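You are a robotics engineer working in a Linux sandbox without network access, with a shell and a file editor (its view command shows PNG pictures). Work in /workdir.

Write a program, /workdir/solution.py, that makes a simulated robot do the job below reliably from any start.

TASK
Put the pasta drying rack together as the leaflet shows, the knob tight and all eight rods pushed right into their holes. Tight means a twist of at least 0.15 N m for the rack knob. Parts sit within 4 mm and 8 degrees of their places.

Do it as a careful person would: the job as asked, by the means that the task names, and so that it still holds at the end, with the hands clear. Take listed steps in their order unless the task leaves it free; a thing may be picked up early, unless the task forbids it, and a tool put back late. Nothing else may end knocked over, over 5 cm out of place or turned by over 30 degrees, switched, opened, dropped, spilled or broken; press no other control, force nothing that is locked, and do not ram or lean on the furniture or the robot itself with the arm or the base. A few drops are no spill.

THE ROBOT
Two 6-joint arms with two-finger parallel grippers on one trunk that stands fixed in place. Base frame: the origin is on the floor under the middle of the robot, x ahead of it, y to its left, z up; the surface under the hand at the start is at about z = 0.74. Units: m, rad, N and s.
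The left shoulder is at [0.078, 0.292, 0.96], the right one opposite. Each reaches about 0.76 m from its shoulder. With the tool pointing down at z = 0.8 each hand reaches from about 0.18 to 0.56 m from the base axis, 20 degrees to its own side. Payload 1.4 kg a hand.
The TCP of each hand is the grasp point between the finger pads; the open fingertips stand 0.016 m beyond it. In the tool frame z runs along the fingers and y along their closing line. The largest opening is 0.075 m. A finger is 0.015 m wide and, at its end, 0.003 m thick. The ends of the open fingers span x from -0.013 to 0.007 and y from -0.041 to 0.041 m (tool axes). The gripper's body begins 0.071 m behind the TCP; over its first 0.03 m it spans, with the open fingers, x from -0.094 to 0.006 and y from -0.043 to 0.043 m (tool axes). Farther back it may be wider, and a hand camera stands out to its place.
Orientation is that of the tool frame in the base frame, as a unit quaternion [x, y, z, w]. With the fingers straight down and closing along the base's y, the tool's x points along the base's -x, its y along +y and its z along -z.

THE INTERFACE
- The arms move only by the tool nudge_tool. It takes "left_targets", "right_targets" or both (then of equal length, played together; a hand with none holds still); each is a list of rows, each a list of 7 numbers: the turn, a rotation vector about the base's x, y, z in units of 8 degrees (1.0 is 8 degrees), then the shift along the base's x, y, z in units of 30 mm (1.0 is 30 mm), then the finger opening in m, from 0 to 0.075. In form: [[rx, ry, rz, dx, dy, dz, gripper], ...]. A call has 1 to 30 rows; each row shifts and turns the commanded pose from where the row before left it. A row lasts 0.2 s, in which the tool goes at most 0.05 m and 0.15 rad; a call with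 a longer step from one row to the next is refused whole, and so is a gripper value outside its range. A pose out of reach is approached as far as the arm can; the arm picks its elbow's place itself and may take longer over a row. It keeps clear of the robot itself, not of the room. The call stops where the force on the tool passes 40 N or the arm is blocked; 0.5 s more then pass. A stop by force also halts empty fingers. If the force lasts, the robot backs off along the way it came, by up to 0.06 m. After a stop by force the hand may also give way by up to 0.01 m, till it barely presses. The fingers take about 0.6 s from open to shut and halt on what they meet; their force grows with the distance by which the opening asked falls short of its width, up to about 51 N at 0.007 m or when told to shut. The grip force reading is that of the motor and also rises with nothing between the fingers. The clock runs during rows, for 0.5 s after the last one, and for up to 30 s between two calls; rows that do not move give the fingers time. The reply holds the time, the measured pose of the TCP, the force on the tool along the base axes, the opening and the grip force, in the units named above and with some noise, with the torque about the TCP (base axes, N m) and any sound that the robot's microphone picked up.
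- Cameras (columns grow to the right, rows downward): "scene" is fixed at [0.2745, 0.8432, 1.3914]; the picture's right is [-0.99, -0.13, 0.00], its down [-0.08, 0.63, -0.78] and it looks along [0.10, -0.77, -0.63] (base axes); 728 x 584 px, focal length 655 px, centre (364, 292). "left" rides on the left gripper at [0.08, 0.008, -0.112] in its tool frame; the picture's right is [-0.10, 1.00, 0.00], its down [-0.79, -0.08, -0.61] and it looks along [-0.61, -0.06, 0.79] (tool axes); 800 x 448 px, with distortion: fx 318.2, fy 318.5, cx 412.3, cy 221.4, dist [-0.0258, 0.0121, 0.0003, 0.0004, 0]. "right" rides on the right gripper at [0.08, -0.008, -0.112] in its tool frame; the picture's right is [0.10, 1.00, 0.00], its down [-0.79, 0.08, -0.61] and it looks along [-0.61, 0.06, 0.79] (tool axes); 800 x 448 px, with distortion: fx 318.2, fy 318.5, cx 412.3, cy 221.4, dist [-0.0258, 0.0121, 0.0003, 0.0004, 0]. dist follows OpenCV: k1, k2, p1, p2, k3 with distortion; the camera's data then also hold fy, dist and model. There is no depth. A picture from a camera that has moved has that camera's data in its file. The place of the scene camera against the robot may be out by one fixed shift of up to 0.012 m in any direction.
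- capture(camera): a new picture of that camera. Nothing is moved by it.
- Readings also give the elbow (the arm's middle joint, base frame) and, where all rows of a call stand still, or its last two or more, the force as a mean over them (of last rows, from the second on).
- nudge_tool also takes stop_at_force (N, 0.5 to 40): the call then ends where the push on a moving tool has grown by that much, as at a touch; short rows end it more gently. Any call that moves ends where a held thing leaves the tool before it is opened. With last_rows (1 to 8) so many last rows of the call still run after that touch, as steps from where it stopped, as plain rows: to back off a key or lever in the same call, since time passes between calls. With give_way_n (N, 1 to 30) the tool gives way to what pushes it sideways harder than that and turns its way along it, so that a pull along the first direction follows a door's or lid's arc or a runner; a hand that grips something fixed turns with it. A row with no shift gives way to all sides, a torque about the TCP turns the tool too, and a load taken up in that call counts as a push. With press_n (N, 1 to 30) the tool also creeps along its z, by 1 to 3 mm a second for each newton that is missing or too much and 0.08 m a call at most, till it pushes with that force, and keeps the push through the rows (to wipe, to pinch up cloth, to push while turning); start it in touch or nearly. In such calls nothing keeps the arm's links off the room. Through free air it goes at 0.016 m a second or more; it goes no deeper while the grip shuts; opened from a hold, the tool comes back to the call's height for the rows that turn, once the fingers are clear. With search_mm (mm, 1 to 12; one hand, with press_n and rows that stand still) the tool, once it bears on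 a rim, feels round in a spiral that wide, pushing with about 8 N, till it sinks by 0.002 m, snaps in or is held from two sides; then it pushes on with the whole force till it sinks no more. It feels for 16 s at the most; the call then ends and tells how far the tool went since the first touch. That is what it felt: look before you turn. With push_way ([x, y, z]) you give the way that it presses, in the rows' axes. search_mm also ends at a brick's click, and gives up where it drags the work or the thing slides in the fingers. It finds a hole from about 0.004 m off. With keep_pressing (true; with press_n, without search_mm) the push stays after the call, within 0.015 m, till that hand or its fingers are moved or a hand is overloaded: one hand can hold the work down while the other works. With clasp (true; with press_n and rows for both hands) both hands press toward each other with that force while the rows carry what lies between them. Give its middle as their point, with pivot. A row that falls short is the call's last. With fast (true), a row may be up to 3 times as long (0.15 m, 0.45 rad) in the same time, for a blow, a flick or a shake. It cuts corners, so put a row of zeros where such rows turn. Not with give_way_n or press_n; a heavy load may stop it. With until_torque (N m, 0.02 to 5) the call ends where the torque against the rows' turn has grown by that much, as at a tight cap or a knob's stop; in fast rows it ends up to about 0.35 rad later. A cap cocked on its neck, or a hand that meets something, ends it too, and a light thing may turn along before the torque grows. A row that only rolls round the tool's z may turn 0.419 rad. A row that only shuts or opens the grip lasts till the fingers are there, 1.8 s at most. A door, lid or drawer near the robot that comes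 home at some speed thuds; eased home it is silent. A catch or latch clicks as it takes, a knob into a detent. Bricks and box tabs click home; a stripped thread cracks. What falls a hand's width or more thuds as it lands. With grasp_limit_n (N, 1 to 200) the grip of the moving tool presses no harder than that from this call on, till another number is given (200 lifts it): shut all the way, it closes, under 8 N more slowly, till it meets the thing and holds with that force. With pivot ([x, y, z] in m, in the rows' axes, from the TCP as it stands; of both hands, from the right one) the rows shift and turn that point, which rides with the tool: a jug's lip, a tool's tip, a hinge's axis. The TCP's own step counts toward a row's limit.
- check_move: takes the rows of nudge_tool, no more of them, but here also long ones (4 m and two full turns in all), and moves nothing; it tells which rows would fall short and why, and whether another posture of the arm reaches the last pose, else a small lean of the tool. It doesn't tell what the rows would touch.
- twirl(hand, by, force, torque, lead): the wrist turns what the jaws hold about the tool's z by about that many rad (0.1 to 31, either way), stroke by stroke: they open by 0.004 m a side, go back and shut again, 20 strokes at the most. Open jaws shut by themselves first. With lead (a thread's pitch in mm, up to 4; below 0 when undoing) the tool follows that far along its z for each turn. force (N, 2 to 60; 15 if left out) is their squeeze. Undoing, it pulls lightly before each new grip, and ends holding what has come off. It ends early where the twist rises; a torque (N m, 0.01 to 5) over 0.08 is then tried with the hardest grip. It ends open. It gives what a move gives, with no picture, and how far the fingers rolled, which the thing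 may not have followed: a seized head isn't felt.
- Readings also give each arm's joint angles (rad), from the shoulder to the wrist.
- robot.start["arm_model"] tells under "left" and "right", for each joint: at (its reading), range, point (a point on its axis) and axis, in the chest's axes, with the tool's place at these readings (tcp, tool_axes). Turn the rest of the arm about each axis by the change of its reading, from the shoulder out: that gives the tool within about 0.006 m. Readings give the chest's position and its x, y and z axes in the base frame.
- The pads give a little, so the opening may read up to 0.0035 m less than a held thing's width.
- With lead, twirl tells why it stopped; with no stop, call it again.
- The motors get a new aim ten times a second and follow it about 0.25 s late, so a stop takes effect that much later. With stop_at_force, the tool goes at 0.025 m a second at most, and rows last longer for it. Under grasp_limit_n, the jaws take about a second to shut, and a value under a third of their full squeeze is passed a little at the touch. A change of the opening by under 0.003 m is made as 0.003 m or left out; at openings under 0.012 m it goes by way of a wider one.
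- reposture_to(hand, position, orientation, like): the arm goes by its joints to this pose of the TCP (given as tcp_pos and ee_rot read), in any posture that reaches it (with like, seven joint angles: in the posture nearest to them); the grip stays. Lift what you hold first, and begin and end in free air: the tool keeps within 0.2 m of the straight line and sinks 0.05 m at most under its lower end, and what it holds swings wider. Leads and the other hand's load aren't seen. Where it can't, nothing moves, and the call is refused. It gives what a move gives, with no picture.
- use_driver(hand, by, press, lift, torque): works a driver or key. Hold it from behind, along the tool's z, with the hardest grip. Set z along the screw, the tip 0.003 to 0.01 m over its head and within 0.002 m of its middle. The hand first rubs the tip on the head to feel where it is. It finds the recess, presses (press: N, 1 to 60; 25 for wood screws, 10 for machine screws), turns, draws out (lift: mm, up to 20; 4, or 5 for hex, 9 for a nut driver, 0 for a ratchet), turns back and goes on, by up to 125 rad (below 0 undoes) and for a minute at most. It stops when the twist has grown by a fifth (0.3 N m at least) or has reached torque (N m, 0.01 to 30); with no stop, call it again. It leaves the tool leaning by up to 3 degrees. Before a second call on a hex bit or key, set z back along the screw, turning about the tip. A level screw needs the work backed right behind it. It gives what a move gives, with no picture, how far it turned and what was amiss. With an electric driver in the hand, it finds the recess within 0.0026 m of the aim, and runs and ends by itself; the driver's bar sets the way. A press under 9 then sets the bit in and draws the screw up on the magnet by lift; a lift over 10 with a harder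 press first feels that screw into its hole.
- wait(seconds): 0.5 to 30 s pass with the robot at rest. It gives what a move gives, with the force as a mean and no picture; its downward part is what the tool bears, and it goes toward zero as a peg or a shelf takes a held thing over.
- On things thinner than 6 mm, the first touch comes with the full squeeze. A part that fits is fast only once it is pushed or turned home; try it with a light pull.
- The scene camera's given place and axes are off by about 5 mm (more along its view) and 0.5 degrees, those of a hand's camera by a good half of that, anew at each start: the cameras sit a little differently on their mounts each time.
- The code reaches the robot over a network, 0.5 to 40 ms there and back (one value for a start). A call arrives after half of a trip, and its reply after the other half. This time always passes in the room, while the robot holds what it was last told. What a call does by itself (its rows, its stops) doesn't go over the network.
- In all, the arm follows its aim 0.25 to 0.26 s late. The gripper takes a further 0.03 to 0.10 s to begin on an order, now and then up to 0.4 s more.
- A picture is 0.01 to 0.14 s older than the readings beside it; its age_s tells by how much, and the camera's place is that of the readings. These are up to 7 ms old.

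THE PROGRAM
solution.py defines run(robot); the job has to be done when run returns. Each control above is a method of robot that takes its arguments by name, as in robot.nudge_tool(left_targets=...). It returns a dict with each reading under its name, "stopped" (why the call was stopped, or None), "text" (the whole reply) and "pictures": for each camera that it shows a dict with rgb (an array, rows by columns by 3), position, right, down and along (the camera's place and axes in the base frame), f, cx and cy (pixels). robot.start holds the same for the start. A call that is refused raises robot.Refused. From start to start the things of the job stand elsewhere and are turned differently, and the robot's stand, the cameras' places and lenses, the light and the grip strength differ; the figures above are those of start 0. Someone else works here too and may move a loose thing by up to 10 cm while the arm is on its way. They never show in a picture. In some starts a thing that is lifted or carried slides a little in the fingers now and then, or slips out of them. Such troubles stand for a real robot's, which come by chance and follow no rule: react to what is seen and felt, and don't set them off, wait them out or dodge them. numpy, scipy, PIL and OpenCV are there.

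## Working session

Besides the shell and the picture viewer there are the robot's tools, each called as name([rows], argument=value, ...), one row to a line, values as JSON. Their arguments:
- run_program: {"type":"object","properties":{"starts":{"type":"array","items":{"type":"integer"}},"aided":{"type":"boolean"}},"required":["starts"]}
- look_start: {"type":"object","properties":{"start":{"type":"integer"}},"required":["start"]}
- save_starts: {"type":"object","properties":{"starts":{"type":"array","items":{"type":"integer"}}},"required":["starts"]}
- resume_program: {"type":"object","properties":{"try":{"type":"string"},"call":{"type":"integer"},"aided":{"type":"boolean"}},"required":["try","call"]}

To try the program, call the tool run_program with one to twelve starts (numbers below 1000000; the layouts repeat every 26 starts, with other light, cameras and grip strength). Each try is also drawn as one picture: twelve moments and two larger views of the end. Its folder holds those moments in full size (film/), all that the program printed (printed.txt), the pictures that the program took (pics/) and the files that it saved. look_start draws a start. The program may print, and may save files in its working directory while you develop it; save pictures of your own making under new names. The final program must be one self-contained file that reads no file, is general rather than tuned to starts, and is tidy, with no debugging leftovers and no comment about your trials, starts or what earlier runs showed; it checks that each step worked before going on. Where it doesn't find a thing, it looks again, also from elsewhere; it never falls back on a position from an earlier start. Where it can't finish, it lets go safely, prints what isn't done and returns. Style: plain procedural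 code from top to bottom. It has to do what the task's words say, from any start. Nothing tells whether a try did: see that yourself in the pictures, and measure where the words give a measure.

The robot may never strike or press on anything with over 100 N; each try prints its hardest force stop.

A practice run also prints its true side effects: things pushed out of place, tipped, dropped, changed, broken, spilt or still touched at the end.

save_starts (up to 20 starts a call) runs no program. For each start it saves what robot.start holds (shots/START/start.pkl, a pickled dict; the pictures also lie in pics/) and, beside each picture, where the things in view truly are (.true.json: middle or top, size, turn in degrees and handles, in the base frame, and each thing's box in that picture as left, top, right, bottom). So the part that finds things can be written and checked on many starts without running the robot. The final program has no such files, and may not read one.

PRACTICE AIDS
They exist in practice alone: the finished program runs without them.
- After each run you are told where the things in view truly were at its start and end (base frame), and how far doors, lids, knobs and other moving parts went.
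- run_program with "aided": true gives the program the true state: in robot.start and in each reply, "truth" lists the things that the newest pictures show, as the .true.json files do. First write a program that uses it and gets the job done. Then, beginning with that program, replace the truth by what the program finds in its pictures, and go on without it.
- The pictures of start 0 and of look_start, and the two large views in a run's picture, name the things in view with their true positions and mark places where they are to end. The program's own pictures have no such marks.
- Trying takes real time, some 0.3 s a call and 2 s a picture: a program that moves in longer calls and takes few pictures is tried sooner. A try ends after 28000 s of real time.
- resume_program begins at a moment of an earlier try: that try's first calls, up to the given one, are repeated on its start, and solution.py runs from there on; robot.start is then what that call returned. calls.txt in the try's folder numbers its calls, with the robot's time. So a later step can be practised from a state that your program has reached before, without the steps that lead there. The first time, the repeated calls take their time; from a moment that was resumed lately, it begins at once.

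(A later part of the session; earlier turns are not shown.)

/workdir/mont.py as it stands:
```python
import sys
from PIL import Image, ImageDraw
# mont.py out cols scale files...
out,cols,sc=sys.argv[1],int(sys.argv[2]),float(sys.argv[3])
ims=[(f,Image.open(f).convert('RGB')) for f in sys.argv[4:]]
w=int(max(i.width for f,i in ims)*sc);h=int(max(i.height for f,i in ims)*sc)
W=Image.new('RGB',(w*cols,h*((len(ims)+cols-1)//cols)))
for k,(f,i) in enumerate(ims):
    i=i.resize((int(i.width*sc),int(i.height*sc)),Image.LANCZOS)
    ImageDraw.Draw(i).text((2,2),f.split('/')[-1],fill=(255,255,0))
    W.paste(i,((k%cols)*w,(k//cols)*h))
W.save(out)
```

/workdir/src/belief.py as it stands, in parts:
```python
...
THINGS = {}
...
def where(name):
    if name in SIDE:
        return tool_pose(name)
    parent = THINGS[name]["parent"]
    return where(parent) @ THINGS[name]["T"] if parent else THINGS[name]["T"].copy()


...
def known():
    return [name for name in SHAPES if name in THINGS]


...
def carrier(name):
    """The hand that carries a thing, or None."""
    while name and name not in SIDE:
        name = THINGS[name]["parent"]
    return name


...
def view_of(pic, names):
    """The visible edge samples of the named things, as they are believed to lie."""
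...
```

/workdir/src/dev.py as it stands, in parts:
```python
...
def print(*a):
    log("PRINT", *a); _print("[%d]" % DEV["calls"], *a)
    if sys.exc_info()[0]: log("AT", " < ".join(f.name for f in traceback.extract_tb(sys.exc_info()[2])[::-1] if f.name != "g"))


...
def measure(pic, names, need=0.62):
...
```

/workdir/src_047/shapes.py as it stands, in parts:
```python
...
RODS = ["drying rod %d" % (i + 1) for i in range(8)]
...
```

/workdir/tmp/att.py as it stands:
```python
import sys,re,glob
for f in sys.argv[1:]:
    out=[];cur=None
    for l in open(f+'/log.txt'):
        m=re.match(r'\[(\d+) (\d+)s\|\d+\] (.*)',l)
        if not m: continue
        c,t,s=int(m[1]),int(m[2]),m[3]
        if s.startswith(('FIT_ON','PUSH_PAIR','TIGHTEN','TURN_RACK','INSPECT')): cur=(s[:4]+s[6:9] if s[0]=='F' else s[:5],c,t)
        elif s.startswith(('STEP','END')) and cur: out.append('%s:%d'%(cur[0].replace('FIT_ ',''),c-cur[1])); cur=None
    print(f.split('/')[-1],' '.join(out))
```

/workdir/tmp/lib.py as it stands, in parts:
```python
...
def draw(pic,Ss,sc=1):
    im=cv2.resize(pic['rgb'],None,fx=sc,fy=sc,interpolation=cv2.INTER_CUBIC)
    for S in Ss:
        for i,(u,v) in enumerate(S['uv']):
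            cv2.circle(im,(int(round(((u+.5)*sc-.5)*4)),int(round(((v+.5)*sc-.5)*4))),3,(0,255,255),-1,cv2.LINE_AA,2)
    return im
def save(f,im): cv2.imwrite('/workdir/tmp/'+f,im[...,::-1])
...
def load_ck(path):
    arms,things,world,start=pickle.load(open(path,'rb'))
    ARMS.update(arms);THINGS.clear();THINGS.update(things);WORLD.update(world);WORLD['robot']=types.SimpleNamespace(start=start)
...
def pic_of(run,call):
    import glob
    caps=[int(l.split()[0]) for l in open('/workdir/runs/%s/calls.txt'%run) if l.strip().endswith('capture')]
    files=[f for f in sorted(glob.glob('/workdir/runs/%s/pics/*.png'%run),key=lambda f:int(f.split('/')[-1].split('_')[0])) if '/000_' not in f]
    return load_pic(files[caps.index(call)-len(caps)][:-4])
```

```bash
cd /workdir; python3 tmp/att.py runs/048_*; sed -n '/^\[53[0-9] /,$p' runs/048_start28/log.txt | cut -c1-260 | head -70
```

```text
048_start108 UP:14 PO:24 RE:24 SP:22 GR:16 KN:21 TIGHT:88 TURN_:11 PUSH_:27 TURN_:10 PUSH_:27 TURN_:10 PUSH_:31 TURN_:10 PUSH_:27 INSPE:7
048_start110 UP:14 PO:24 RE:29 SP:25 GR:19 KN:18 TIGHT:88 TURN_:12 PUSH_:25 TURN_:10 PUSH_:27 TURN_:11 PUSH_:27 TURN_:11 PUSH_:27 INSPE:7
048_start112 UP:32 PO:34 RE:19 SP:25 GR:15 KN:26 TIGHT:90 TURN_:10 PUSH_:31 TURN_:12 PUSH_:27 TURN_:10 PUSH_:27 TURN_:10 PUSH_:26 INSPE:7
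048_start114 UP:18 PO:40 RE:19 SP:26 GR:18 KN:18 TIGHT:88 TURN_:10 PUSH_:27 TURN_:10 PUSH_:27 TURN_:11 PUSH_:31 TURN_:10 PUSH_:27 INSPE:7
048_start115 UP:26 PO:34 RE:27 SP:46 GR:28 KN:17 TIGHT:90 TURN_:10 PUSH_:26 TURN_:12 PUSH_:27 TURN_:12 PUSH_:25 TURN_:10 PUSH_:45 INSPE:7
048_start116 UP:14 PO:31 RE:27 SP:24 GR:20 KN:16 TIGHT:88 TURN_:12 PUSH_:31 TURN_:12 PUSH_:27 TURN_:11 PUSH_:27 TURN_:10 PUSH_:25 INSPE:7
048_start117 UP:28 PO:46 RE:23 SP:29 GR:3 GR:18 KN:18 TIGHT:88 TURN_:10 PUSH_:27 TURN_:10 PUSH_:27 TURN_:10 PUSH_:24 TURN_:11 PUSH_:27 INSPE:7
048_start118 UP:15 PO:40 RE:27 SP:23 GR:15 KN:13 TIGHT:88 TURN_:12 PUSH_:27 TURN_:10 PUSH_:27 TURN_:12 PUSH_:26 TURN_:10 PUSH_:26 INSPE:7
048_start26 UP:19 PO:29 RE:22 SP:27 GR:23 KN:23 TIGHT:88 TURN_:10 PUSH_:27 TURN_:10 PUSH_:27 TURN_:11 PUSH_:27 TURN_:10 PUSH_:27 INSPE:7
048_start28 UP:15 PO:37 RE:19 SP:22 GR:18 KN:21 TIGHT:89 TURN_:10 PUSH_:27 TURN_:14 TURN_:11 PUSH_:31 TURN_:11 PUSH_:27 TURN_:10
048_start50 UP:19 PO:33 RE:29 SP:20 GR:21 KN:18 TIGHT:90 TURN_:10 PUSH_:27 TURN_:10 PUSH_:27 TURN_:12 TURN_:11 PUSH_:27 TURN_:10 PUSH_:27 INSPE:7
048_start59 UP:28 PO:24 RE:32 SP:22 GR:15 KN:18 TIGHT:89 TURN_:12 PUSH_:27 TURN_:10 PUSH_:27 TURN_:11 PUSH_:27 TURN_:10 PUSH_:27 INSPE:7
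[530 819s|1663]   see scene LO 0.97/0.1 UP 0.96/0.1 PO 0.82/0.0 RE 0.94/0.0 GR 0.90/0.0 r1 0.86/0.0 r2 0.88/0.0 r3 0.87/0.1 r4 0.84/0.0 r5 0.82/0.3 r8 0.49/0.1 | 
[530 819s|1663] TURN_RACK 1.5705251858635927
[531 824s|1667] TAKE_HOLD left KN [-0.  0.  2.] [-142.2   51.9   63.1]
[533 828s|1672]   see left KN 0.92/0.5 GR 0.79/0.6 SP 0.84/0.3 r3 0.74/0.6 r6 0.91/1.0 | 
[536 832s|1677]   grip left 30.1
[537 839s|1695]   move left miss [ 3.9  1.3 -2.3] F[-2.1, 0.0, -1.9] M0.19 w29.8 | 
[538 840s|1697]   grip left 50.9
[540 841s|1701]   see left GR 0.88/5.8 RE 0.97/6.0 KN 0.57/5.8 SP 0.66/6.0 r6 0.48/5.0 r3 0.50/7.2 r8 0.51/5.9 | 
[540 841s|1701] STEP
[541 841s|1704]   see scene LO 0.84/0.6 GR 0.92/0.5 KN 0.94/0.3 r1 0.83/0.1 r3 0.82/0.4 r4 0.88/0.5 r5 0.78/0.2 r6 0.88/0.9 | 
[541 841s|1704] PICK r5 
[541 841s|1704] TAKE_HOLD left r5 [-14.6   0.  -26.4] [ 0. 75.  0.]
[543 846s|1711]   see left r5 0.03/0.8 r4 0.74/1.5 RE 0.88/1.5 PO 0.81/1.5 | 
[543 846s|1711] FORGET r5
[543 846s|1711] PRINT Setback: the drying rod 5 is not where it was
[543 846s|1711] AT confirm < reach_for < take_hold < pick < fetch < work_on_rods < next_step < next_step < work
[543 846s|1711] GET_CLEAR
[544 846s|1713]   see left LO 0.82/0.1 UP 0.91/0.1 PO 0.81/0.3 RE 0.89/0.5 r4 0.73/1.2 r7 0.55/1.3 | 
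[545 846s|1720]   see right LO 0.90/0.8 UP 0.96/0.8 r1 0.84/0.8 r7 0.86/0.9 | 
[545 846s|1723] STEP
[546 846s|1726]   see scene GR 0.93/0.2 KN 0.94/0.0 r1 0.81/0.0 r3 0.82/0.2 r4 0.91/0.1 r6 0.89/0.4 | 
[546 846s|1729]   enter r5 [462.5 350.4 745. ] [-52.6  78.4  52.6]
[546 846s|1729]   see scene r5 0.91/0.4 | 
[546 846s|1729] MAKE_WAY r5
[546 846s|1730] PRINT Setback: no hand can get at the drying rod 5
[546 846s|1730] AT in_the_way < make_way < fetch < work_on_rods < next_step < next_step < work
[546 846s|1730] GET_CLEAR
[547 846s|1735]   see left LO 0.86/0.9 UP 0.93/0.9 PO 0.81/0.6 RE 0.90/0.5 r4 0.74/0.3 r5 0.02/0.0 r7 0.54/0.5 | 
[548 846s|1740]   see right LO 0.93/1.0 UP 0.97/1.0 r1 0.83/0.3 r7 0.85/0.6 | 
[548 846s|1740] STEP
[549 846s|1741]   see scene GR 0.92/0.1 KN 0.94/0.1 r1 0.82/0.0 r3 0.82/0.1 r4 0.91/0.1 r5 0.91/0.1 r6 0.90/0.2 | 
[549 846s|1741] MAKE_WAY r5
[549 846s|1741] PRINT Setback: no hand can get at the drying rod 5
[549 846s|1741] AT in_the_way < make_way < fetch < work_on_rods < next_step < next_step < work
[549 846s|1741] GET_CLEAR
[550 846s|1743]   see left LO 0.84/0.8 UP 0.93/0.9 PO 0.81/0.5 RE 0.91/0.4 r4 0.74/0.4 r5 0.01/0.0 r7 0.60/0.4 | 
[551 846s|1749]   see right LO 0.92/0.9 UP 0.96/0.9 r1 0.83/0.2 r7 0.83/0.7 | 
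[551 846s|1749] STEP
[552 846s|1750]   see scene GR 0.93/0.2 KN 0.94/0.2 r1 0.82/0.0 r3 0.82/0.3 r4 0.91/0.1 r5 0.90/0.1 r6 0.90/0.3 | 
[552 846s|1750] MAKE_WAY r5
[552 846s|1751] PRINT Setback: no hand can get at the drying rod 5
[552 846s|1751] AT in_the_way < make_way < fetch < work_on_rods < next_step < next_step < work
[552 846s|1751] GET_CLEAR
[553 846s|1752]   see left LO 0.86/0.9 UP 0.93/0.9 PO 0.81/0.6 RE 0.82/0.5 r4 0.75/0.4 r5 0.01/0.0 r7 0.60/0.5 | 
[554 846s|1757]   see right LO 0.93/0.9 UP 0.96/0.9 r1 0.85/0.1 r7 0.85/0.6 | 
[554 846s|1757] STEP
[555 846s|1758]   see scene LO 0.84/0.1 GR 0.93/0.2 KN 0.94/0.3 r1 0.81/0.0 r3 0.82/0.3 r4 0.91/0.1 r5 0.90/0.0 r6 0.90/0.3 | 
[555 846s|1759] MAKE_WAY r5
[555 846s|1759] PRINT Setback: no hand can get at the drying rod 5
[555 846s|1759] AT in_the_way < make_way < fetch < work_on_rods < next_step < next_step < work
[555 846s|1759] GET_CLEAR
[556 846s|1761]   see left LO 0.86/0.8 UP 0.94/0.8 PO 0.81/0.5 RE 0.78/0.4 r4 0.76/0.3 r5 0.02/0.0 r7 0.58/0.4 | 
[557 846s|1768]   see right LO 0.93/0.9 UP 0.96/0.9 r1 0.83/0.1 r7 0.86/0.6 | 
[557 846s|1768] STEP
[557 846s|1768] ABORT
```

```bash
cd /workdir; sed -n '60,200p' src/finding.py; grep -n -B14 -A12 "Setback: the rack has not" runs/048_start28/log.txt | cut -c1-260
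```

```text
def overlaps(name, T):
    """The known parts in whose room a part at T would lie."""
    balls = SHAPES[name]["balls"]
    centres = apply(T, balls[:, :3])
    return [other for other in THINGS if other in SHAPES and other != name
            and (box_distance(centres, part_boxes(other, where(other))) < 0.3 * balls[:, 3]).mean() > 0.15]


def try_place(pic, name, T, doubt, frame=None):
    """Fits one part from a guess, the camera taken as it is believed; returns the agreement and the fitted pose."""
    P, before = WORLD["P"], THINGS.get(name)
    WORLD["P"] = np.zeros((SIZE, SIZE))
    put(name, T, np.zeros(6))
    loosen(name, doubt, frame)
    score = fit_picture(pic, [name])[0].get(name, 0.0)
    T = where(name)
    S = view_of(pic, [name]).get(name)
    whole = outline(SHAPES[name], apply(inv(T), camera_state(pic)[0][:3, 3]))[0]
    WORLD["P"] = P
    del THINGS[name]
    if before:
        THINGS[name] = before
    return (score * min(1.0, len(S["X"]) / len(whole) / 0.55) if S else 0.0), T


def misleading(pic, name, T):
    """Whether a place shows a part's colour anyway: the floor beyond the table's edge, a known part high up in front of it or, for the knob, a rest."""
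    C = camera_state(pic)[0]
    raised = [SHAPES[other]["solids"] @ inv(where(other)) @ C for other in known() if other != name and where(other)[2, 3] > TABLE + 0.05]
    covered = raised and behind_solids(apply(inv(C) @ T, SHAPES[name]["balls"][:, :3]), np.vstack(raised), 0.007).mean() > 0.5
    on_rest = any((np.abs(apply(inv(rest), T[:3, 3]))[:2] < [0.07, 0.1]).all() for rest in WORLD["rests"])
    return T[0, 3] < WORLD["table"][0] - 0.01 or covered or name == KNOB and on_rest


def try_lying(pic, name, way, x, y, yaw):
    """Fits a part that lies in the given way near a place; returns the agreement and the pose."""
    T = pose([x, y, TABLE + way[0]], rz(yaw) @ way[1])
    if overlaps(name, T) or misleading(pic, name, T):
        return 0.0, T
    score, T = try_place(pic, name, T, [0.006, 0.006, 0.001, 0.005, 0.005, 0.04 + 0.002 / way[2]])
    return score, pose([T[0, 3], T[1, 3], TABLE + way[0]], rz(yaw_of(T[:3, :3] @ way[1].T)) @ way[1])


def enter(name, T):
    put(name, T, [0.012, 0.012, 0.0005 if name in RODS else 1e-4, 0.001, 0.001, 0.06])


def search(pic, names, fallen, need=0.72):
    """Looks in one picture for parts whose places are not known, fallen over if need be, and enters those that it finds."""
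    tries = []
    for name in names:
        for way in lying(name)[:1 + fallen]:
            for x, y, yaw in likely_places(pic, name, way, 10 if name in RODS else 4):
                for extra in np.arange(0, way[4] + 1e-6 - 0.5, 0.52 if name in (SPACER, KNOB) else np.pi) if way[4] else (0,):
                    tries.append((*try_lying(pic, name, way, x, y, yaw + extra), name))
    for score, T, name in sorted(tries, key=lambda t: -t[0]):
        if score >= need and name not in THINGS and not overlaps(name, T):
            enter(name, T)


def search_rests(pic):
    """Looks for rests with their four rods, and enters those that it finds."""
    way = lying(RODS[0])[0]
    found = []
    for x, y, yaw in likely_places(pic, RODS[0], way, 4, ROD_ROW):
        rest = pose([x, y, TABLE + 0.008], rz(yaw))
        if all(np.linalg.norm(T[:2, 3] - [x, y]) > 0.12 for T in WORLD["rests"]):
            fits = [try_lying(pic, RODS[0], way, *apply(rest, [0, offset, 0])[:2], yaw) for offset in ROD_ROW]
            good = [(T, offset) for (score, T), offset in zip(fits, ROD_ROW) if score > 0.7]
            if len(good) == 4:
                R = rz(yaw + np.mean([wrap(np.arctan2(T[1, 2], T[0, 2]) - yaw, np.pi) for T, _ in good]))
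                middle = np.mean([T[:3, 3] - offset * R[:, 1] for T, offset in good], 0)
                found.append((sum(score for score, _ in fits), pose([*middle[:2], TABLE], R)))
    for _, rest in sorted(found, key=lambda f: -f[0]):
        if len(WORLD["rests"]) < 2 and all(np.linalg.norm(T[:2, 3] - rest[:2, 3]) > 0.12 for T in WORLD["rests"]):
            for rod, offset in zip(RODS[4 * len(WORLD["rests"]):], ROD_ROW):
                enter(rod, rest @ pose([0, offset, way[0]], way[1]))
            WORLD["rests"].append(rest)


def yaw_of(R):
    return np.arctan2(R[1, 0] - R[0, 1], R[0, 0] + R[1, 1])


def find_leaflet(pic):
    """The leaflet's card as a box: the leaning rectangle that best covers a patch of paper colour."""
    C = inv(camera_state(pic)[0])
    inner = [(0, y, z) for y in np.linspace(-0.205, 0.205, 9) for z in np.linspace(0.012, 0.29, 6)]
    outer = [(0, y, -0.015) for y in np.linspace(-0.2, 0.2, 15)] + [(0, y, z) for y in (-0.235, 0.235) for z in np.linspace(0.01, 0.15, 4)]
    places = np.array([(x, y, TABLE) for x in np.arange(0.5, 1.0, 0.01) for y in np.arange(-0.35, 0.35, 0.01)])
    best = (0.45, None)
    for yaw in np.radians(np.arange(-36, 37, 3)):
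        R = rz(yaw) @ ry(np.pi / 6)
        P = apply(C, places[:, None] + np.array(inner + outer) @ R.T)
        uv = project(pic, P)
        seen = in_frame(pic, P, uv, 1)
        paper, table = lookup(pic["maps"]["white"], uv), lookup(pic["maps"]["table"], uv)
        score = np.where(seen, paper - table, 0.3)[:, :len(inner)].mean(1) * np.where(seen, table, 0.3)[:, len(inner):].mean(1)
        if score.max() > best[0]:
            best = (score.max(), pose(places[score.argmax()] + R @ [0.05, 0, 0.15], R))
    return best


def find_table_edge(pic):
    """How sharply the table's colour sets in at its near edge, and the x of that edge."""
    x, y = np.meshgrid(np.arange(0.15, 0.5, 0.003), np.arange(-0.45, 0.45, 0.01), indexing="ij")
    P = apply(inv(camera_state(pic)[0]), np.dstack([x, y, np.full_like(x, TABLE)]))
    share = lookup(pic["maps"]["table"], project(pic, P)).mean(1)
    rise = share[4:] - share[:-4]
    return rise.max(), x[rise.argmax() + 2, 0]


def part_boxes(name, T, grow=0.0):
    return [(T @ pose(box[:3]), box[3:] + grow) for box in SHAPES[name]["boxes"]]


def box_distance(points, boxes, reach=0.11):
    """The signed distance from each point to the nearest of the boxes, up to a reach."""
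    flat = np.reshape(points, (-1, 3))
    nearest, heights = np.full(len(flat), reach), flat[:, 2].copy()
    for T, half in boxes:
        span = np.abs(T[:3, :3]) @ half + reach
        near = np.flatnonzero(np.abs(heights - T[2, 3]) < span[2])
        near = near[np.abs(flat[near, 1] - T[1, 3]) < span[1]]
        if len(near):
            x, y, z = np.abs(T[:3, :3].T @ (flat[near] - T[:3, 3]).T) - half[:, None]
            outside = np.sqrt(np.maximum(x, 0) ** 2 + np.maximum(y, 0) ** 2 + np.maximum(z, 0) ** 2)
            nearest[near] = np.minimum(nearest[near], outside + np.minimum(np.maximum(x, np.maximum(y, z)), 0))
    return nearest.reshape(np.shape(points)[:-1])
409-[389 631s|1274]   move left miss [ 1.4  0.8 -0.7] F[2.6, 2.0, 0.6] M0.04 w8.6 right miss [ 2.6 -0.4  0. ] F[1.6, -2.9, 0.7] M0.04 w8.6 | r8 [-0.1 -2.2 19. ] r4 [ 0.6  2.9 18.2]
410-[392 634s|1277]   see left r8 0.86/1.0 RE 0.79/0.3 GR 0.77/0.2 PO 0.74/0.1 SP 0.76/0.2 LO 0.95/0.4 UP 0.98/0.4 | 
411-[393 634s|1279]   see right r4 0.70/1.9 RE 0.84/1.0 GR 0.77/0.9 PO 0.79/1.0 SP 0.84/0.9 LO 0.96/1.1 UP 0.99/1.1 | 
412-[393 634s|1279]   check_rods r8 18.7 off 2.5 | r4 18.8 off 3.6
413-[393 634s|1279] STEP
414-[394 634s|1280]   see scene LO 0.98/0.1 UP 0.96/0.1 PO 0.81/0.1 RE 0.86/0.1 r1 0.86/0.0 r2 0.92/0.0 r3 0.88/0.0 r4 0.92/0.1 | 
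415-[394 634s|1280] TURN_RACK 1.5891724848478643
416-[395 638s|1283] TAKE_HOLD right KN [ 0. -0.  2.] [-95.1 101.5  42.6]
417-[397 640s|1286]   see right KN 0.93/1.2 GR 0.88/1.5 SP 0.84/1.5 RE 0.95/1.3 | 
418-[400 644s|1290]   grip right 30.1
419-[401 651s|1309]   move right miss [-1.7  5.5 -2.3] F[-1.7, -2.0, 0.7] M0.14 w30.1 | 
420-[402 652s|1311]   grip right 50.9
421-[404 653s|1316]   see right GR 0.30/8.6 RE 0.24/8.5 KN 0.93/8.6 SP 0.35/8.6 | 
422-[404 653s|1320]   relocate_rack (np.False_, 11, '[401.5   0.8 754. ] [  -0.    -0.1 -178.7]')
423:[404 653s|1320] PRINT Setback: the rack has not turned as it should
424-[404 653s|1320] AT turn_rack < work_on_rods < next_step < next_step < work
425-[404 653s|1320] GET_CLEAR
426-[405 657s|1322]   grip right 71.0
427-[407 658s|1325]   see left LO 0.57/1.0 UP 0.09/1.0 r5 0.86/0.9 r6 0.27/0.8 r7 0.87/0.8 | 
428-[407 658s|1330]   see left LO 0.95/0.7 UP 0.97/0.7 r8 0.58/0.6 | 
429-[407 658s|1330]   relocate_rack (np.True_, 9, '[402.5   0.7 754. ] [  -0.    -0.  -154.9]')
430-[407 658s|1333]   enter r6 [426.1 366.4 759. ] [-53.   78.2  53. ]
431-[407 658s|1333]   see left r6 0.88/0.0 | 
432-[408 658s|1339]   see right RE 0.97/1.4 SP 0.83/1.2 GR 0.92/1.3 KN 0.77/1.0 | 
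433-[408 658s|1339] STEP
434-[409 658s|1341]   see scene LO 0.97/0.6 UP 0.97/0.6 PO 0.80/0.5 RE 0.93/0.4 GR 0.97/0.4 KN 0.94/0.3 r1 0.86/0.0 r2 0.91/0.0 r3 0.89/0.0 r4 0.84/0.4 r5 0.90/0.1 r6 0.82/0.6 r7 0.90/0.1 r8 0.56/0.5 | 
435-[409 658s|1341] TURN_RACK 0.4183365191527635
```

```bash
cd /workdir; grep -n "r5" runs/048_start28/log.txt | grep -v "see scene" | cut -c1-200 | tail -32; cat > tmp/t1.py <<'EOF'
exec(open('/workdir/tmp/lib.py').read())
import glob
for f in sorted(glob.glob('/workdir/runs/048_start28/ck/*.pkl')):
    c=int(f.split('/')[-1][:3])
    if f.endswith('_m.pkl') and c not in (543,407): continue
    load_ck(f)
    if c>380 or c<20: print(c,[(r[-1],(where(r)[:3,3]*1e3).round(0).tolist()) for r in RODS if r in THINGS and not THINGS[r]['parent']])
EOF
python3 tmp/t1.py; python3 mont.py tmp/m.png 2 0.7 runs/048_start28/ov/543_left.jpg runs/048_start28/ov/541_scene.jpg runs/048_start28/ov/407_left.jpg runs/048_start28/ov/404_right.jpg
```

```text
262:[230 309s|614]   see right KN 0.98/0.2 RE 0.88/0.2 GR 0.81/0.2 r5 0.93/0.2 r7 0.89/0.1 r8 0.83/0.1 | KN [-2.3 -1.3 29.3] [-0.8  0.6 -0. ]
265:[233 312s|621]   see right KN 0.94/0.2 RE 0.91/0.5 SP 0.84/0.5 GR 0.79/0.5 r5 0.93/0.9 r7 0.90/0.9 r8 0.82/0.9 | KN [-1.3  1.  17.6] [ 0.1  0.  -0. ]
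270:[238 314s|629]   see right KN 0.98/0.1 RE 0.94/0.1 SP 0.84/0.1 GR 0.84/0.1 r5 0.93/0.1 r7 0.89/0.1 r8 0.85/0.1 | KN [-0.1  1.  16.8] [ 0.  -0.5  0. ]
273:[241 316s|633]   see right KN 0.95/0.1 RE 0.94/0.1 SP 0.84/0.1 GR 0.85/0.1 r5 0.94/0.1 r7 0.89/0.2 r8 0.85/0.2 | KN [-0.1 -0.2 14.2] [-0.4 -0.3  0. ]
277:[246 320s|640]   see right KN 0.96/0.7 RE 0.93/0.2 SP 0.84/0.2 GR 0.83/0.2 r5 0.92/0.8 r7 0.86/0.9 r8 0.76/0.9 | 
286:[255 336s|660]   see right KN 0.93/0.7 GR 0.80/0.3 SP 0.84/0.3 RE 0.91/0.2 r5 0.90/0.7 | 
333:[322 536s|1108]   see right KN 0.89/1.8 GR 0.90/0.4 SP 0.83/0.4 RE 0.89/0.3 r5 0.84/0.4 | 
341:[329 553s|1139]   see right KN 0.88/2.0 GR 0.90/1.8 SP 0.79/1.7 RE 0.90/1.6 r5 0.84/0.4 | 
347:[333 557s|1150]   see right KN 0.85/1.9 GR 0.90/1.7 SP 0.82/1.7 RE 0.88/1.7 r5 0.84/0.4 | 
355:[340 566s|1162]   see right KN 0.97/0.4 GR 0.85/0.2 SP 0.82/0.2 RE 0.91/0.2 r5 0.93/0.1 | 
359:[347 576s|1175]   see right GR 0.93/3.3 RE 0.91/3.2 KN 0.95/3.3 SP 0.79/3.2 r7 0.93/0.6 r5 0.93/0.6 r6 0.55/0.6 | 
364:[351 583s|1184]   see left r8 0.88/0.8 r7 0.84/0.7 r5 0.69/0.7 r6 0.21/0.7 | 
366:[356 589s|1189]   see left r8 0.85/0.4 r7 0.81/1.1 r6 0.23/1.2 r5 0.79/1.3 | 
427:[407 658s|1325]   see left LO 0.57/1.0 UP 0.09/1.0 r5 0.86/0.9 r6 0.27/0.8 r7 0.87/0.8 | 
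446:[423 688s|1366]   see left r7 0.89/0.6 r6 0.82/0.5 r5 0.78/1.0 | 
448:[429 694s|1371]   see left r7 0.85/0.7 r6 0.83/1.1 r5 0.70/0.9 | 
509:[485 766s|1511]   see left r6 0.88/0.9 r5 0.85/0.2 | 
511:[490 771s|1531]   see left r6 0.83/0.8 r5 0.82/0.2 | 
522:[502 784s|1585]   enter r5 [423.1 420.9 745. ] [-115.8   21.4  115.8]
568:[541 841s|1704] PICK r5 
569:[541 841s|1704] TAKE_HOLD left r5 [-14.6   0.  -26.4] [ 0. 75.  0.]
570:[543 846s|1711]   see left r5 0.03/0.8 r4 0.74/1.5 RE 0.88/1.5 PO 0.81/1.5 | 
571:[543 846s|1711] FORGET r5
579:[546 846s|1729]   enter r5 [462.5 350.4 745. ] [-52.6  78.4  52.6]
581:[546 846s|1729] MAKE_WAY r5
585:[547 846s|1735]   see left LO 0.86/0.9 UP 0.93/0.9 PO 0.81/0.6 RE 0.90/0.5 r4 0.74/0.3 r5 0.02/0.0 r7 0.54/0.5 | 
589:[549 846s|1741] MAKE_WAY r5
593:[550 846s|1743]   see left LO 0.84/0.8 UP 0.93/0.9 PO 0.81/0.5 RE 0.91/0.4 r4 0.74/0.4 r5 0.01/0.0 r7 0.60/0.4 | 
597:[552 846s|1750] MAKE_WAY r5
601:[553 846s|1752]   see left LO 0.86/0.9 UP 0.93/0.9 PO 0.81/0.6 RE 0.82/0.5 r4 0.75/0.4 r5 0.01/0.0 r7 0.60/0.5 | 
605:[555 846s|1759] MAKE_WAY r5
609:[556 846s|1761]   see left LO 0.86/0.8 UP 0.94/0.8 PO 0.81/0.5 RE 0.78/0.4 r4 0.76/0.3 r5 0.02/0.0 r7 0.58/0.4 | 
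10 [('1', [486.0, -357.0, 759.0]), ('2', [445.0, -367.0, 759.0]), ('3', [403.0, -376.0, 759.0]), ('4', [363.0, -386.0, 759.0]), ('5', [467.0, 351.0, 759.0]), ('6', [428.0, 367.0, 759.0]), ('7', [388.0, 383.0, 759.0]), ('8', [349.0, 399.0, 759.0])]
393 [('1', [485.0, -357.0, 759.0]), ('2', [444.0, -367.0, 759.0]), ('3', [402.0, -376.0, 759.0]), ('5', [466.0, 352.0, 759.0]), ('6', [431.0, 386.0, 745.0]), ('7', [387.0, 383.0, 759.0])]
407 [('1', [485.0, -358.0, 759.0]), ('2', [444.0, -368.0, 759.0]), ('3', [402.0, -377.0, 759.0]), ('5', [465.0, 351.0, 759.0]), ('6', [431.0, 384.0, 745.0]), ('7', [387.0, 382.0, 759.0])]
408 [('1', [485.0, -358.0, 759.0]), ('2', [444.0, -368.0, 759.0]), ('3', [402.0, -377.0, 759.0]), ('5', [465.0, 351.0, 759.0]), ('6', [426.0, 366.0, 759.0]), ('7', [387.0, 382.0, 759.0])]
420 [('1', [485.0, -358.0, 759.0]), ('2', [444.0, -368.0, 759.0]), ('3', [402.0, -377.0, 759.0]), ('5', [465.0, 351.0, 759.0]), ('6', [426.0, 367.0, 759.0]), ('7', [387.0, 382.0, 759.0])]
429 [('1', [485.0, -358.0, 759.0]), ('2', [444.0, -368.0, 759.0]), ('3', [402.0, -377.0, 759.0]), ('5', [466.0, 351.0, 759.0]), ('6', [426.0, 366.0, 760.0])]
438 [('1', [485.0, -358.0, 759.0]), ('3', [402.0, -377.0, 759.0]), ('5', [466.0, 351.0, 759.0]), ('6', [426.0, 366.0, 760.0])]
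470 [('1', [485.0, -358.0, 759.0]), ('3', [402.0, -377.0, 759.0]), ('5', [465.0, 351.0, 759.0]), ('6', [425.0, 366.0, 760.0])]
482 [('1', [485.0, -358.0, 759.0]), ('3', [402.0, -377.0, 759.0]), ('5', [465.0, 351.0, 759.0]), ('6', [425.0, 366.0, 760.0])]
490 [('1', [485.0, -358.0, 759.0]), ('3', [402.0, -377.0, 759.0]), ('5', [465.0, 351.0, 759.0])]
501 [('1', [485.0, -358.0, 759.0]), ('5', [465.0, 351.0, 759.0])]
529 [('1', [485.0, -358.0, 759.0]), ('5', [423.0, 421.0, 745.0])]
540 [('1', [484.0, -358.0, 759.0]), ('5', [423.0, 421.0, 745.0])]
543 [('1', [484.0, -358.0, 759.0]), ('5', [422.0, 421.0, 745.0])]
545 [('1', [484.0, -358.0, 759.0])]
548 [('1', [484.0, -358.0, 759.0]), ('5', [463.0, 351.0, 745.0])]
551 [('1', [484.0, -358.0, 759.0]), ('5', [463.0, 351.0, 745.0])]
554 [('1', [484.0, -358.0, 759.0]), ('5', [463.0, 351.0, 745.0])]
557 [('1', [484.0, -358.0, 759.0]), ('5', [463.0, 351.0, 745.0])]
```

View /workdir/tmp/m.png

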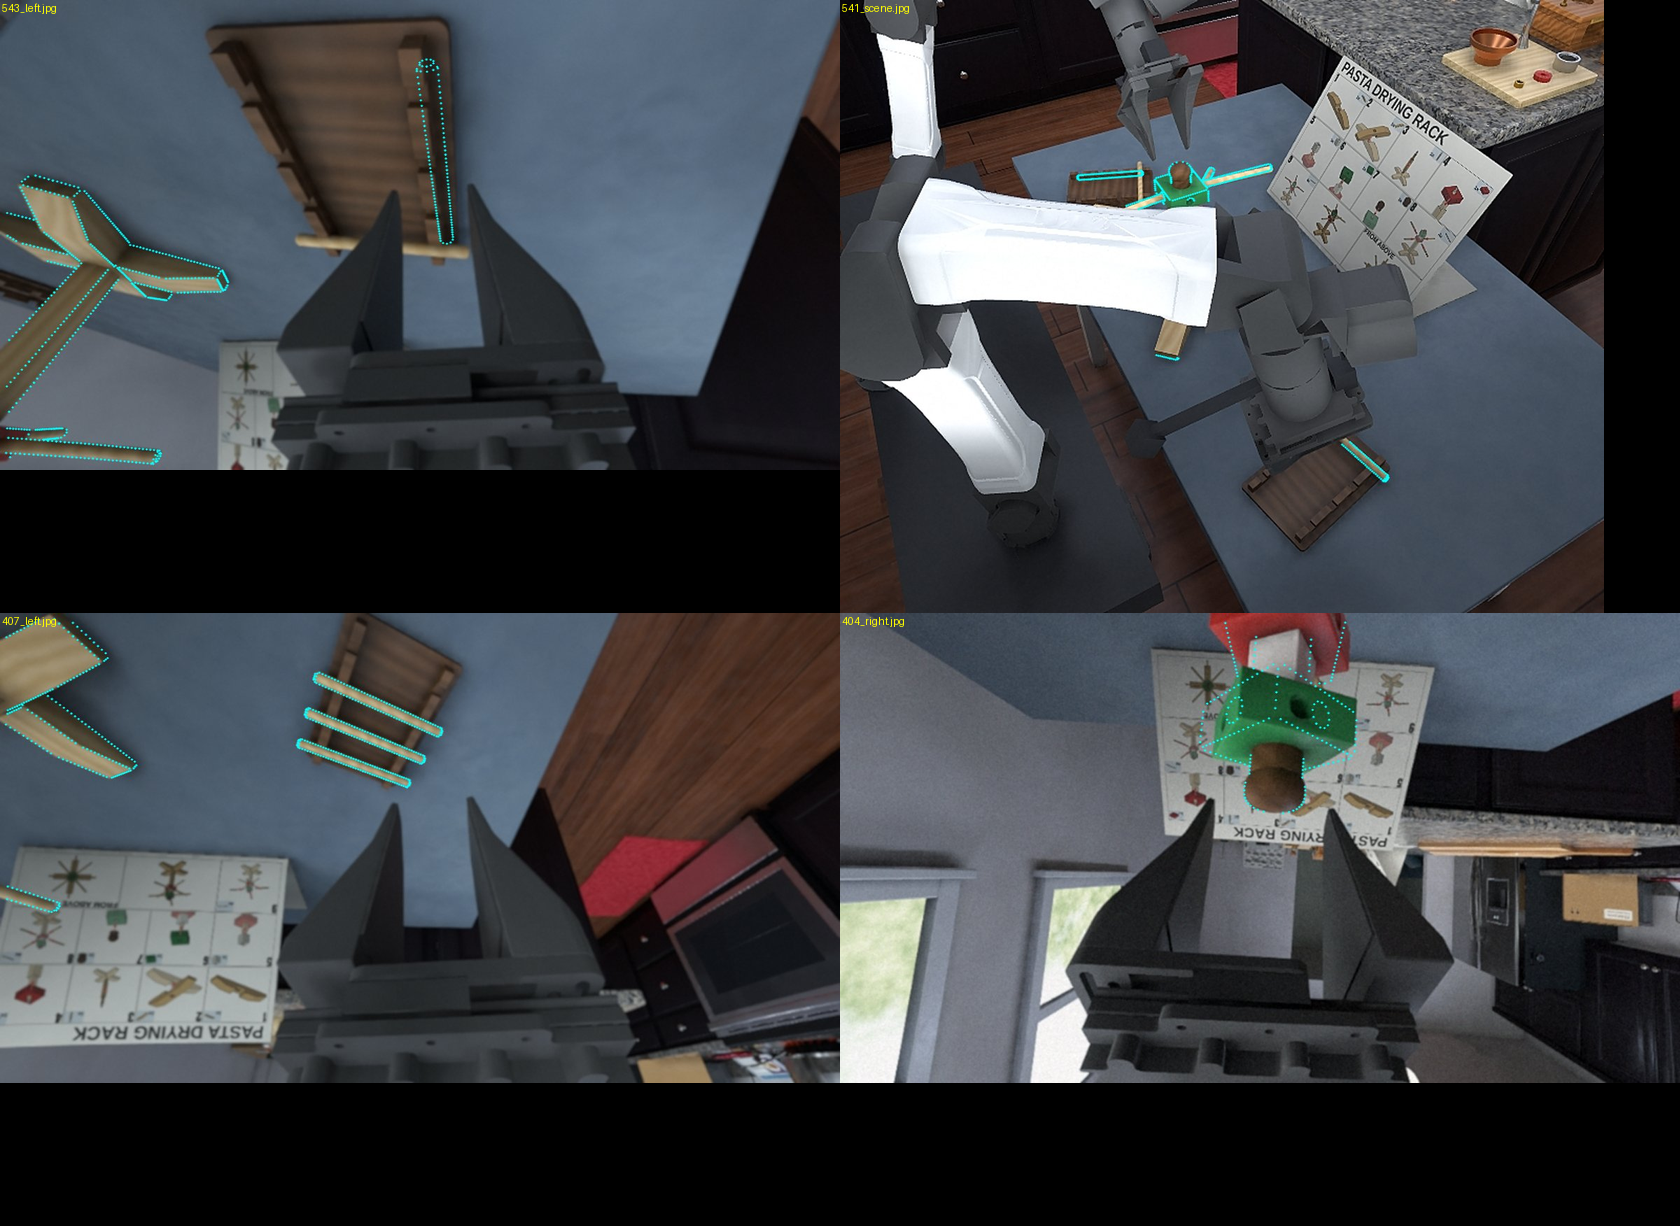

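```bash
cd /workdir; for d in runs/047_* runs/048_*; do awk -v d=$d '/choose_site/{s=1} s&&/ enter /{print d, $0}' $d/log.txt | cut -c6-110; done; grep -n -B6 -A14 "Setback: the drying rod 6" runs/048_start110/log.txt | cut -c1-220
```

```text
047_start27 [34 54s|147]   enter LO [355.3 107.4 754. ] [ 0.   0.  87.6]
047_start28 [72 105s|235]   enter PO [435.6 223.7 753. ] [ 6.2 89.8 -6.2]
047_start35 [40 64s|147]   enter SP [634.4  -8.8 757. ] [ 0.   0.  92.6]
047_start35 [73 96s|200]   enter LO [377.2 -67.8 754. ] [ 0.   0.  95.5]
047_start35 [443 647s|1245]   enter r4 [ 415. -511.  759.] [-93.8  49.4  93.8]
047_start48 [194 236s|420]   enter GR [ 451.1 -330.9  752. ] [ 0.   0.  32.6]
047_start49 [237 289s|528]   enter KN [ 648.8 -279.6  756. ] [ 0.   0.  -0.1]
047_start51 [72 98s|212]   enter PO [371.9 327.6 753. ] [ 9.8 89.6 -9.8]
047_start57 [36 63s|147]   enter GR [ 652.  -307.2  752. ] [ 0.  0. -2.]
047_start59 [21 44s|114]   enter GR [ 690.3 -298.3  752. ] [ 0.   0.  56.7]
047_start71 [22 46s|124]   enter SP [ 753.8 -278.6  754. ] [ 117.3   19.1 -117.3]
047_start71 [32 65s|146]   enter SP [ 710.6 -298.8  754. ] [ 116.9   19.8 -116.9]
047_start71 [42 88s|171]   enter GR [ 641.2 -389.2  752. ] [0.  0.  8.2]
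048_start110 [451 695s|1365]   enter r6 [547.4 386.7 759. ] [-83.7  58.7  83.7]
048_start114 [15 26s|62]   enter UP [414.  -14.6 754. ] [ 0.   0.  77.6]
048_start116 [39 55s|131]   enter UP [601.9 -50.5 754. ] [ 0.   0.  60.4]
048_start117 [38 60s|131]   enter SP [671.6  36.6 754. ] [-41.2  83.   41.2]
048_start117 [39 60s|136]   enter SP [644.1  60.1 757. ] [ 0.  0. 50.]
048_start117 [250 293s|546]   enter GR [ 772.3 -165.6  752. ] [ 0.   0.  63.1]
048_start117 [261 312s|573]   enter GR [ 696.9 -216.4  752. ] [ 0.   0.  63.2]
048_start117 [463 683s|1307]   enter r6 [ 471.7 -281.2  745. ] [-69.3  69.2  69.3]
048_start117 [463 683s|1309]   enter r7 [ 467.2 -284.6  759. ] [-69.3  69.2  69.3]
048_start117 [474 710s|1340]   enter r5 [ 508.9 -283.8  759. ] [-69.3  69.3  69.3]
048_start117 [575 838s|1629]   enter r6 [ 548.3 -284.2  759. ] [-69.2  69.3  69.2]
048_start26 [15 28s|94]   enter LO [496.5   2.7 754. ] [ 0.   0.  86.8]
048_start28 [19 33s|91]   enter LO [454.9   3.9 754. ] [ 0.   0.  60.3]
048_start28 [46 63s|160]   enter r6 [540.2 164.4 759. ] [-3.2 90.   3.2]
048_start28 [215 284s|579]   enter r6 [431.2 384.7 745. ] [-53.2  78.1  53.2]
048_start28 [407 658s|1333]   enter r6 [426.1 366.4 759. ] [-53.   78.2  53. ]
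048_start28 [502 784s|1585]   enter r5 [423.1 420.9 745. ] [-115.8   21.4  115.8]
048_start28 [546 846s|1729]   enter r5 [462.5 350.4 745. ] [-52.6  78.4  52.6]
048_start59 [21 41s|98]   enter GR [ 691.5 -296.8  752. ] [ 0.  0. 57.]
048_start59 [25 47s|115]   enter LO [495.6  25.3 754. ] [0.  0.  0.6]
457-[447 690s|1348] STEP
458-[448 690s|1350]   see scene LO 0.93/0.7 UP 0.96/0.7 PO 0.81/0.4 RE 0.90/0.3 GR 0.85/0.3 KN 0.91/0.3 r3 0.77/0.6 r4 0.87/0.2 r7 0.91/0.1 r8 0.88/0.7 | 
459-[448 690s|1350] PICK r6 
460-[448 690s|1350] TAKE_HOLD left r6 [ -7.5   0.  -25.7] [ 0. 70.  0.]
461-[450 695s|1355]   see left r6 0.53/0.5 r5 0.63/2.3 LO 0.93/0.6 UP 0.94/0.6 | 
462-[450 695s|1355] FORGET r6
463:[450 695s|1355] PRINT Setback: the drying rod 6 is not where it was
464-[450 695s|1355] AT confirm < reach_for < take_hold < pick < fetch < work_on_rods < next_step < next_step < work
465-[450 695s|1355] GET_CLEAR
466-[451 695s|1358]   see left LO 0.92/0.5 UP 0.96/0.5 r5 0.56/0.0 | 
467-[451 695s|1365]   enter r6 [547.4 386.7 759. ] [-83.7  58.7  83.7]
468-[451 695s|1366]   see left r6 0.91/0.2 | 
469-[452 695s|1369]   see right LO 0.93/1.3 UP 0.96/1.3 r1 0.82/0.8 r2 0.84/0.8 r8 0.82/1.3 | 
470-[452 695s|1369] STEP
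471-[453 695s|1372]   see scene LO 0.93/0.8 UP 0.96/0.8 PO 0.82/1.2 RE 0.90/1.4 GR 0.85/1.5 KN 0.91/1.6 r3 0.79/1.6 r4 0.87/1.2 r5 0.57/0.1 r6 0.85/0.1 r7 0.91/1.2 r8 0.88/1.7 | 
472-[453 695s|1372] PICK r6 
473-[453 695s|1372] TAKE_HOLD left r6 [ -7.5   0.  -25.7] [ 0. 70.  0.]
474-[455 702s|1374]   see left r6 0.91/0.3 r5 0.63/0.2 LO 0.92/0.4 UP 0.96/0.4 | 
475-[458 706s|1378]   grip left 8.5
476-[460 707s|1381]   see left r6 0.85/0.3 r5 0.59/0.1 LO 0.90/0.2 UP 0.95/0.2 | 
477-[460 707s|1381] STEP
```

```bash
cd /workdir; cat > tmp/t2.py <<'EOF'
exec(open('/workdir/tmp/lib.py').read())
tiles=[]
for run,call in [('048_start117',463),('048_start28',46),('048_start28',215),('048_start28',502),('047_start35',443),('048_start110',450)]:
    load_ck('/workdir/runs/%s/ck/%03d_m.pkl'%(run,call))
    pic=pic_of(run,call)
    names=[n for n in known() if not carrier(n)]
    V=view_of(pic,names)
    sc=measure(pic,names)
    bad=[n for n in sc if sc[n]<0.6]
    print(run,call,pic['camera'],{n:(round(sc[n],2),len(V[n]['X']) if n in V else 0) for n in bad})
    im=draw(pic,[V[n] for n in bad if n in V],3)
    c=np.vstack([V[n]['uv'] for n in bad if n in V]).mean(0)*3
    im=cv2.copyMakeBorder(im,280,280,280,280,0); u,v=c.astype(int)
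    tiles.append(im[v:v+560,u:u+560])
save('m.png',np.vstack([np.hstack(tiles[:3]),np.hstack(tiles[3:])]))
EOF
OMP_NUM_THREADS=1 python3 tmp/t2.py
```

```text
048_start117 463 scene {'drying rod 5': (0.5, 82), 'drying rod 6': (0.41, 87), 'drying rod 7': (0.43, 106)}
048_start28 46 scene {'drying rod 6': (0.36, 113), 'drying rod 7': (0.02, 72), 'drying rod 8': (0.05, 40)}
048_start28 215 scene {'drying rod 6': (0.01, 58)}
048_start28 502 scene {'red hub': (0.33, 32), 'green hub': (0.35, 122), 'drying rod 5': (0.4, 114), 'drying rod 8': (0.49, 86)}
047_start35 443 right {}Traceback (most recent call last):
  File "/workdir/tmp/t2.py", line 12, in <module>
    c=np.vstack([V[n]['uv'] for n in bad if n in V]).mean(0)*3
      ~~~~~~~~~^^^^^^^^^^^^^^^^^^^^^^^^^^^^^^^^^^^^^
    return _nx.concatenate(arrs, 0, dtype=dtype, casting=casting)
           ~~~~~~~~~~~~~~~^^^^^^^^^^^^^^^^^^^^^^^^^^^^^^^^^^^^^^^
ValueError: need at least one array to concatenate
```

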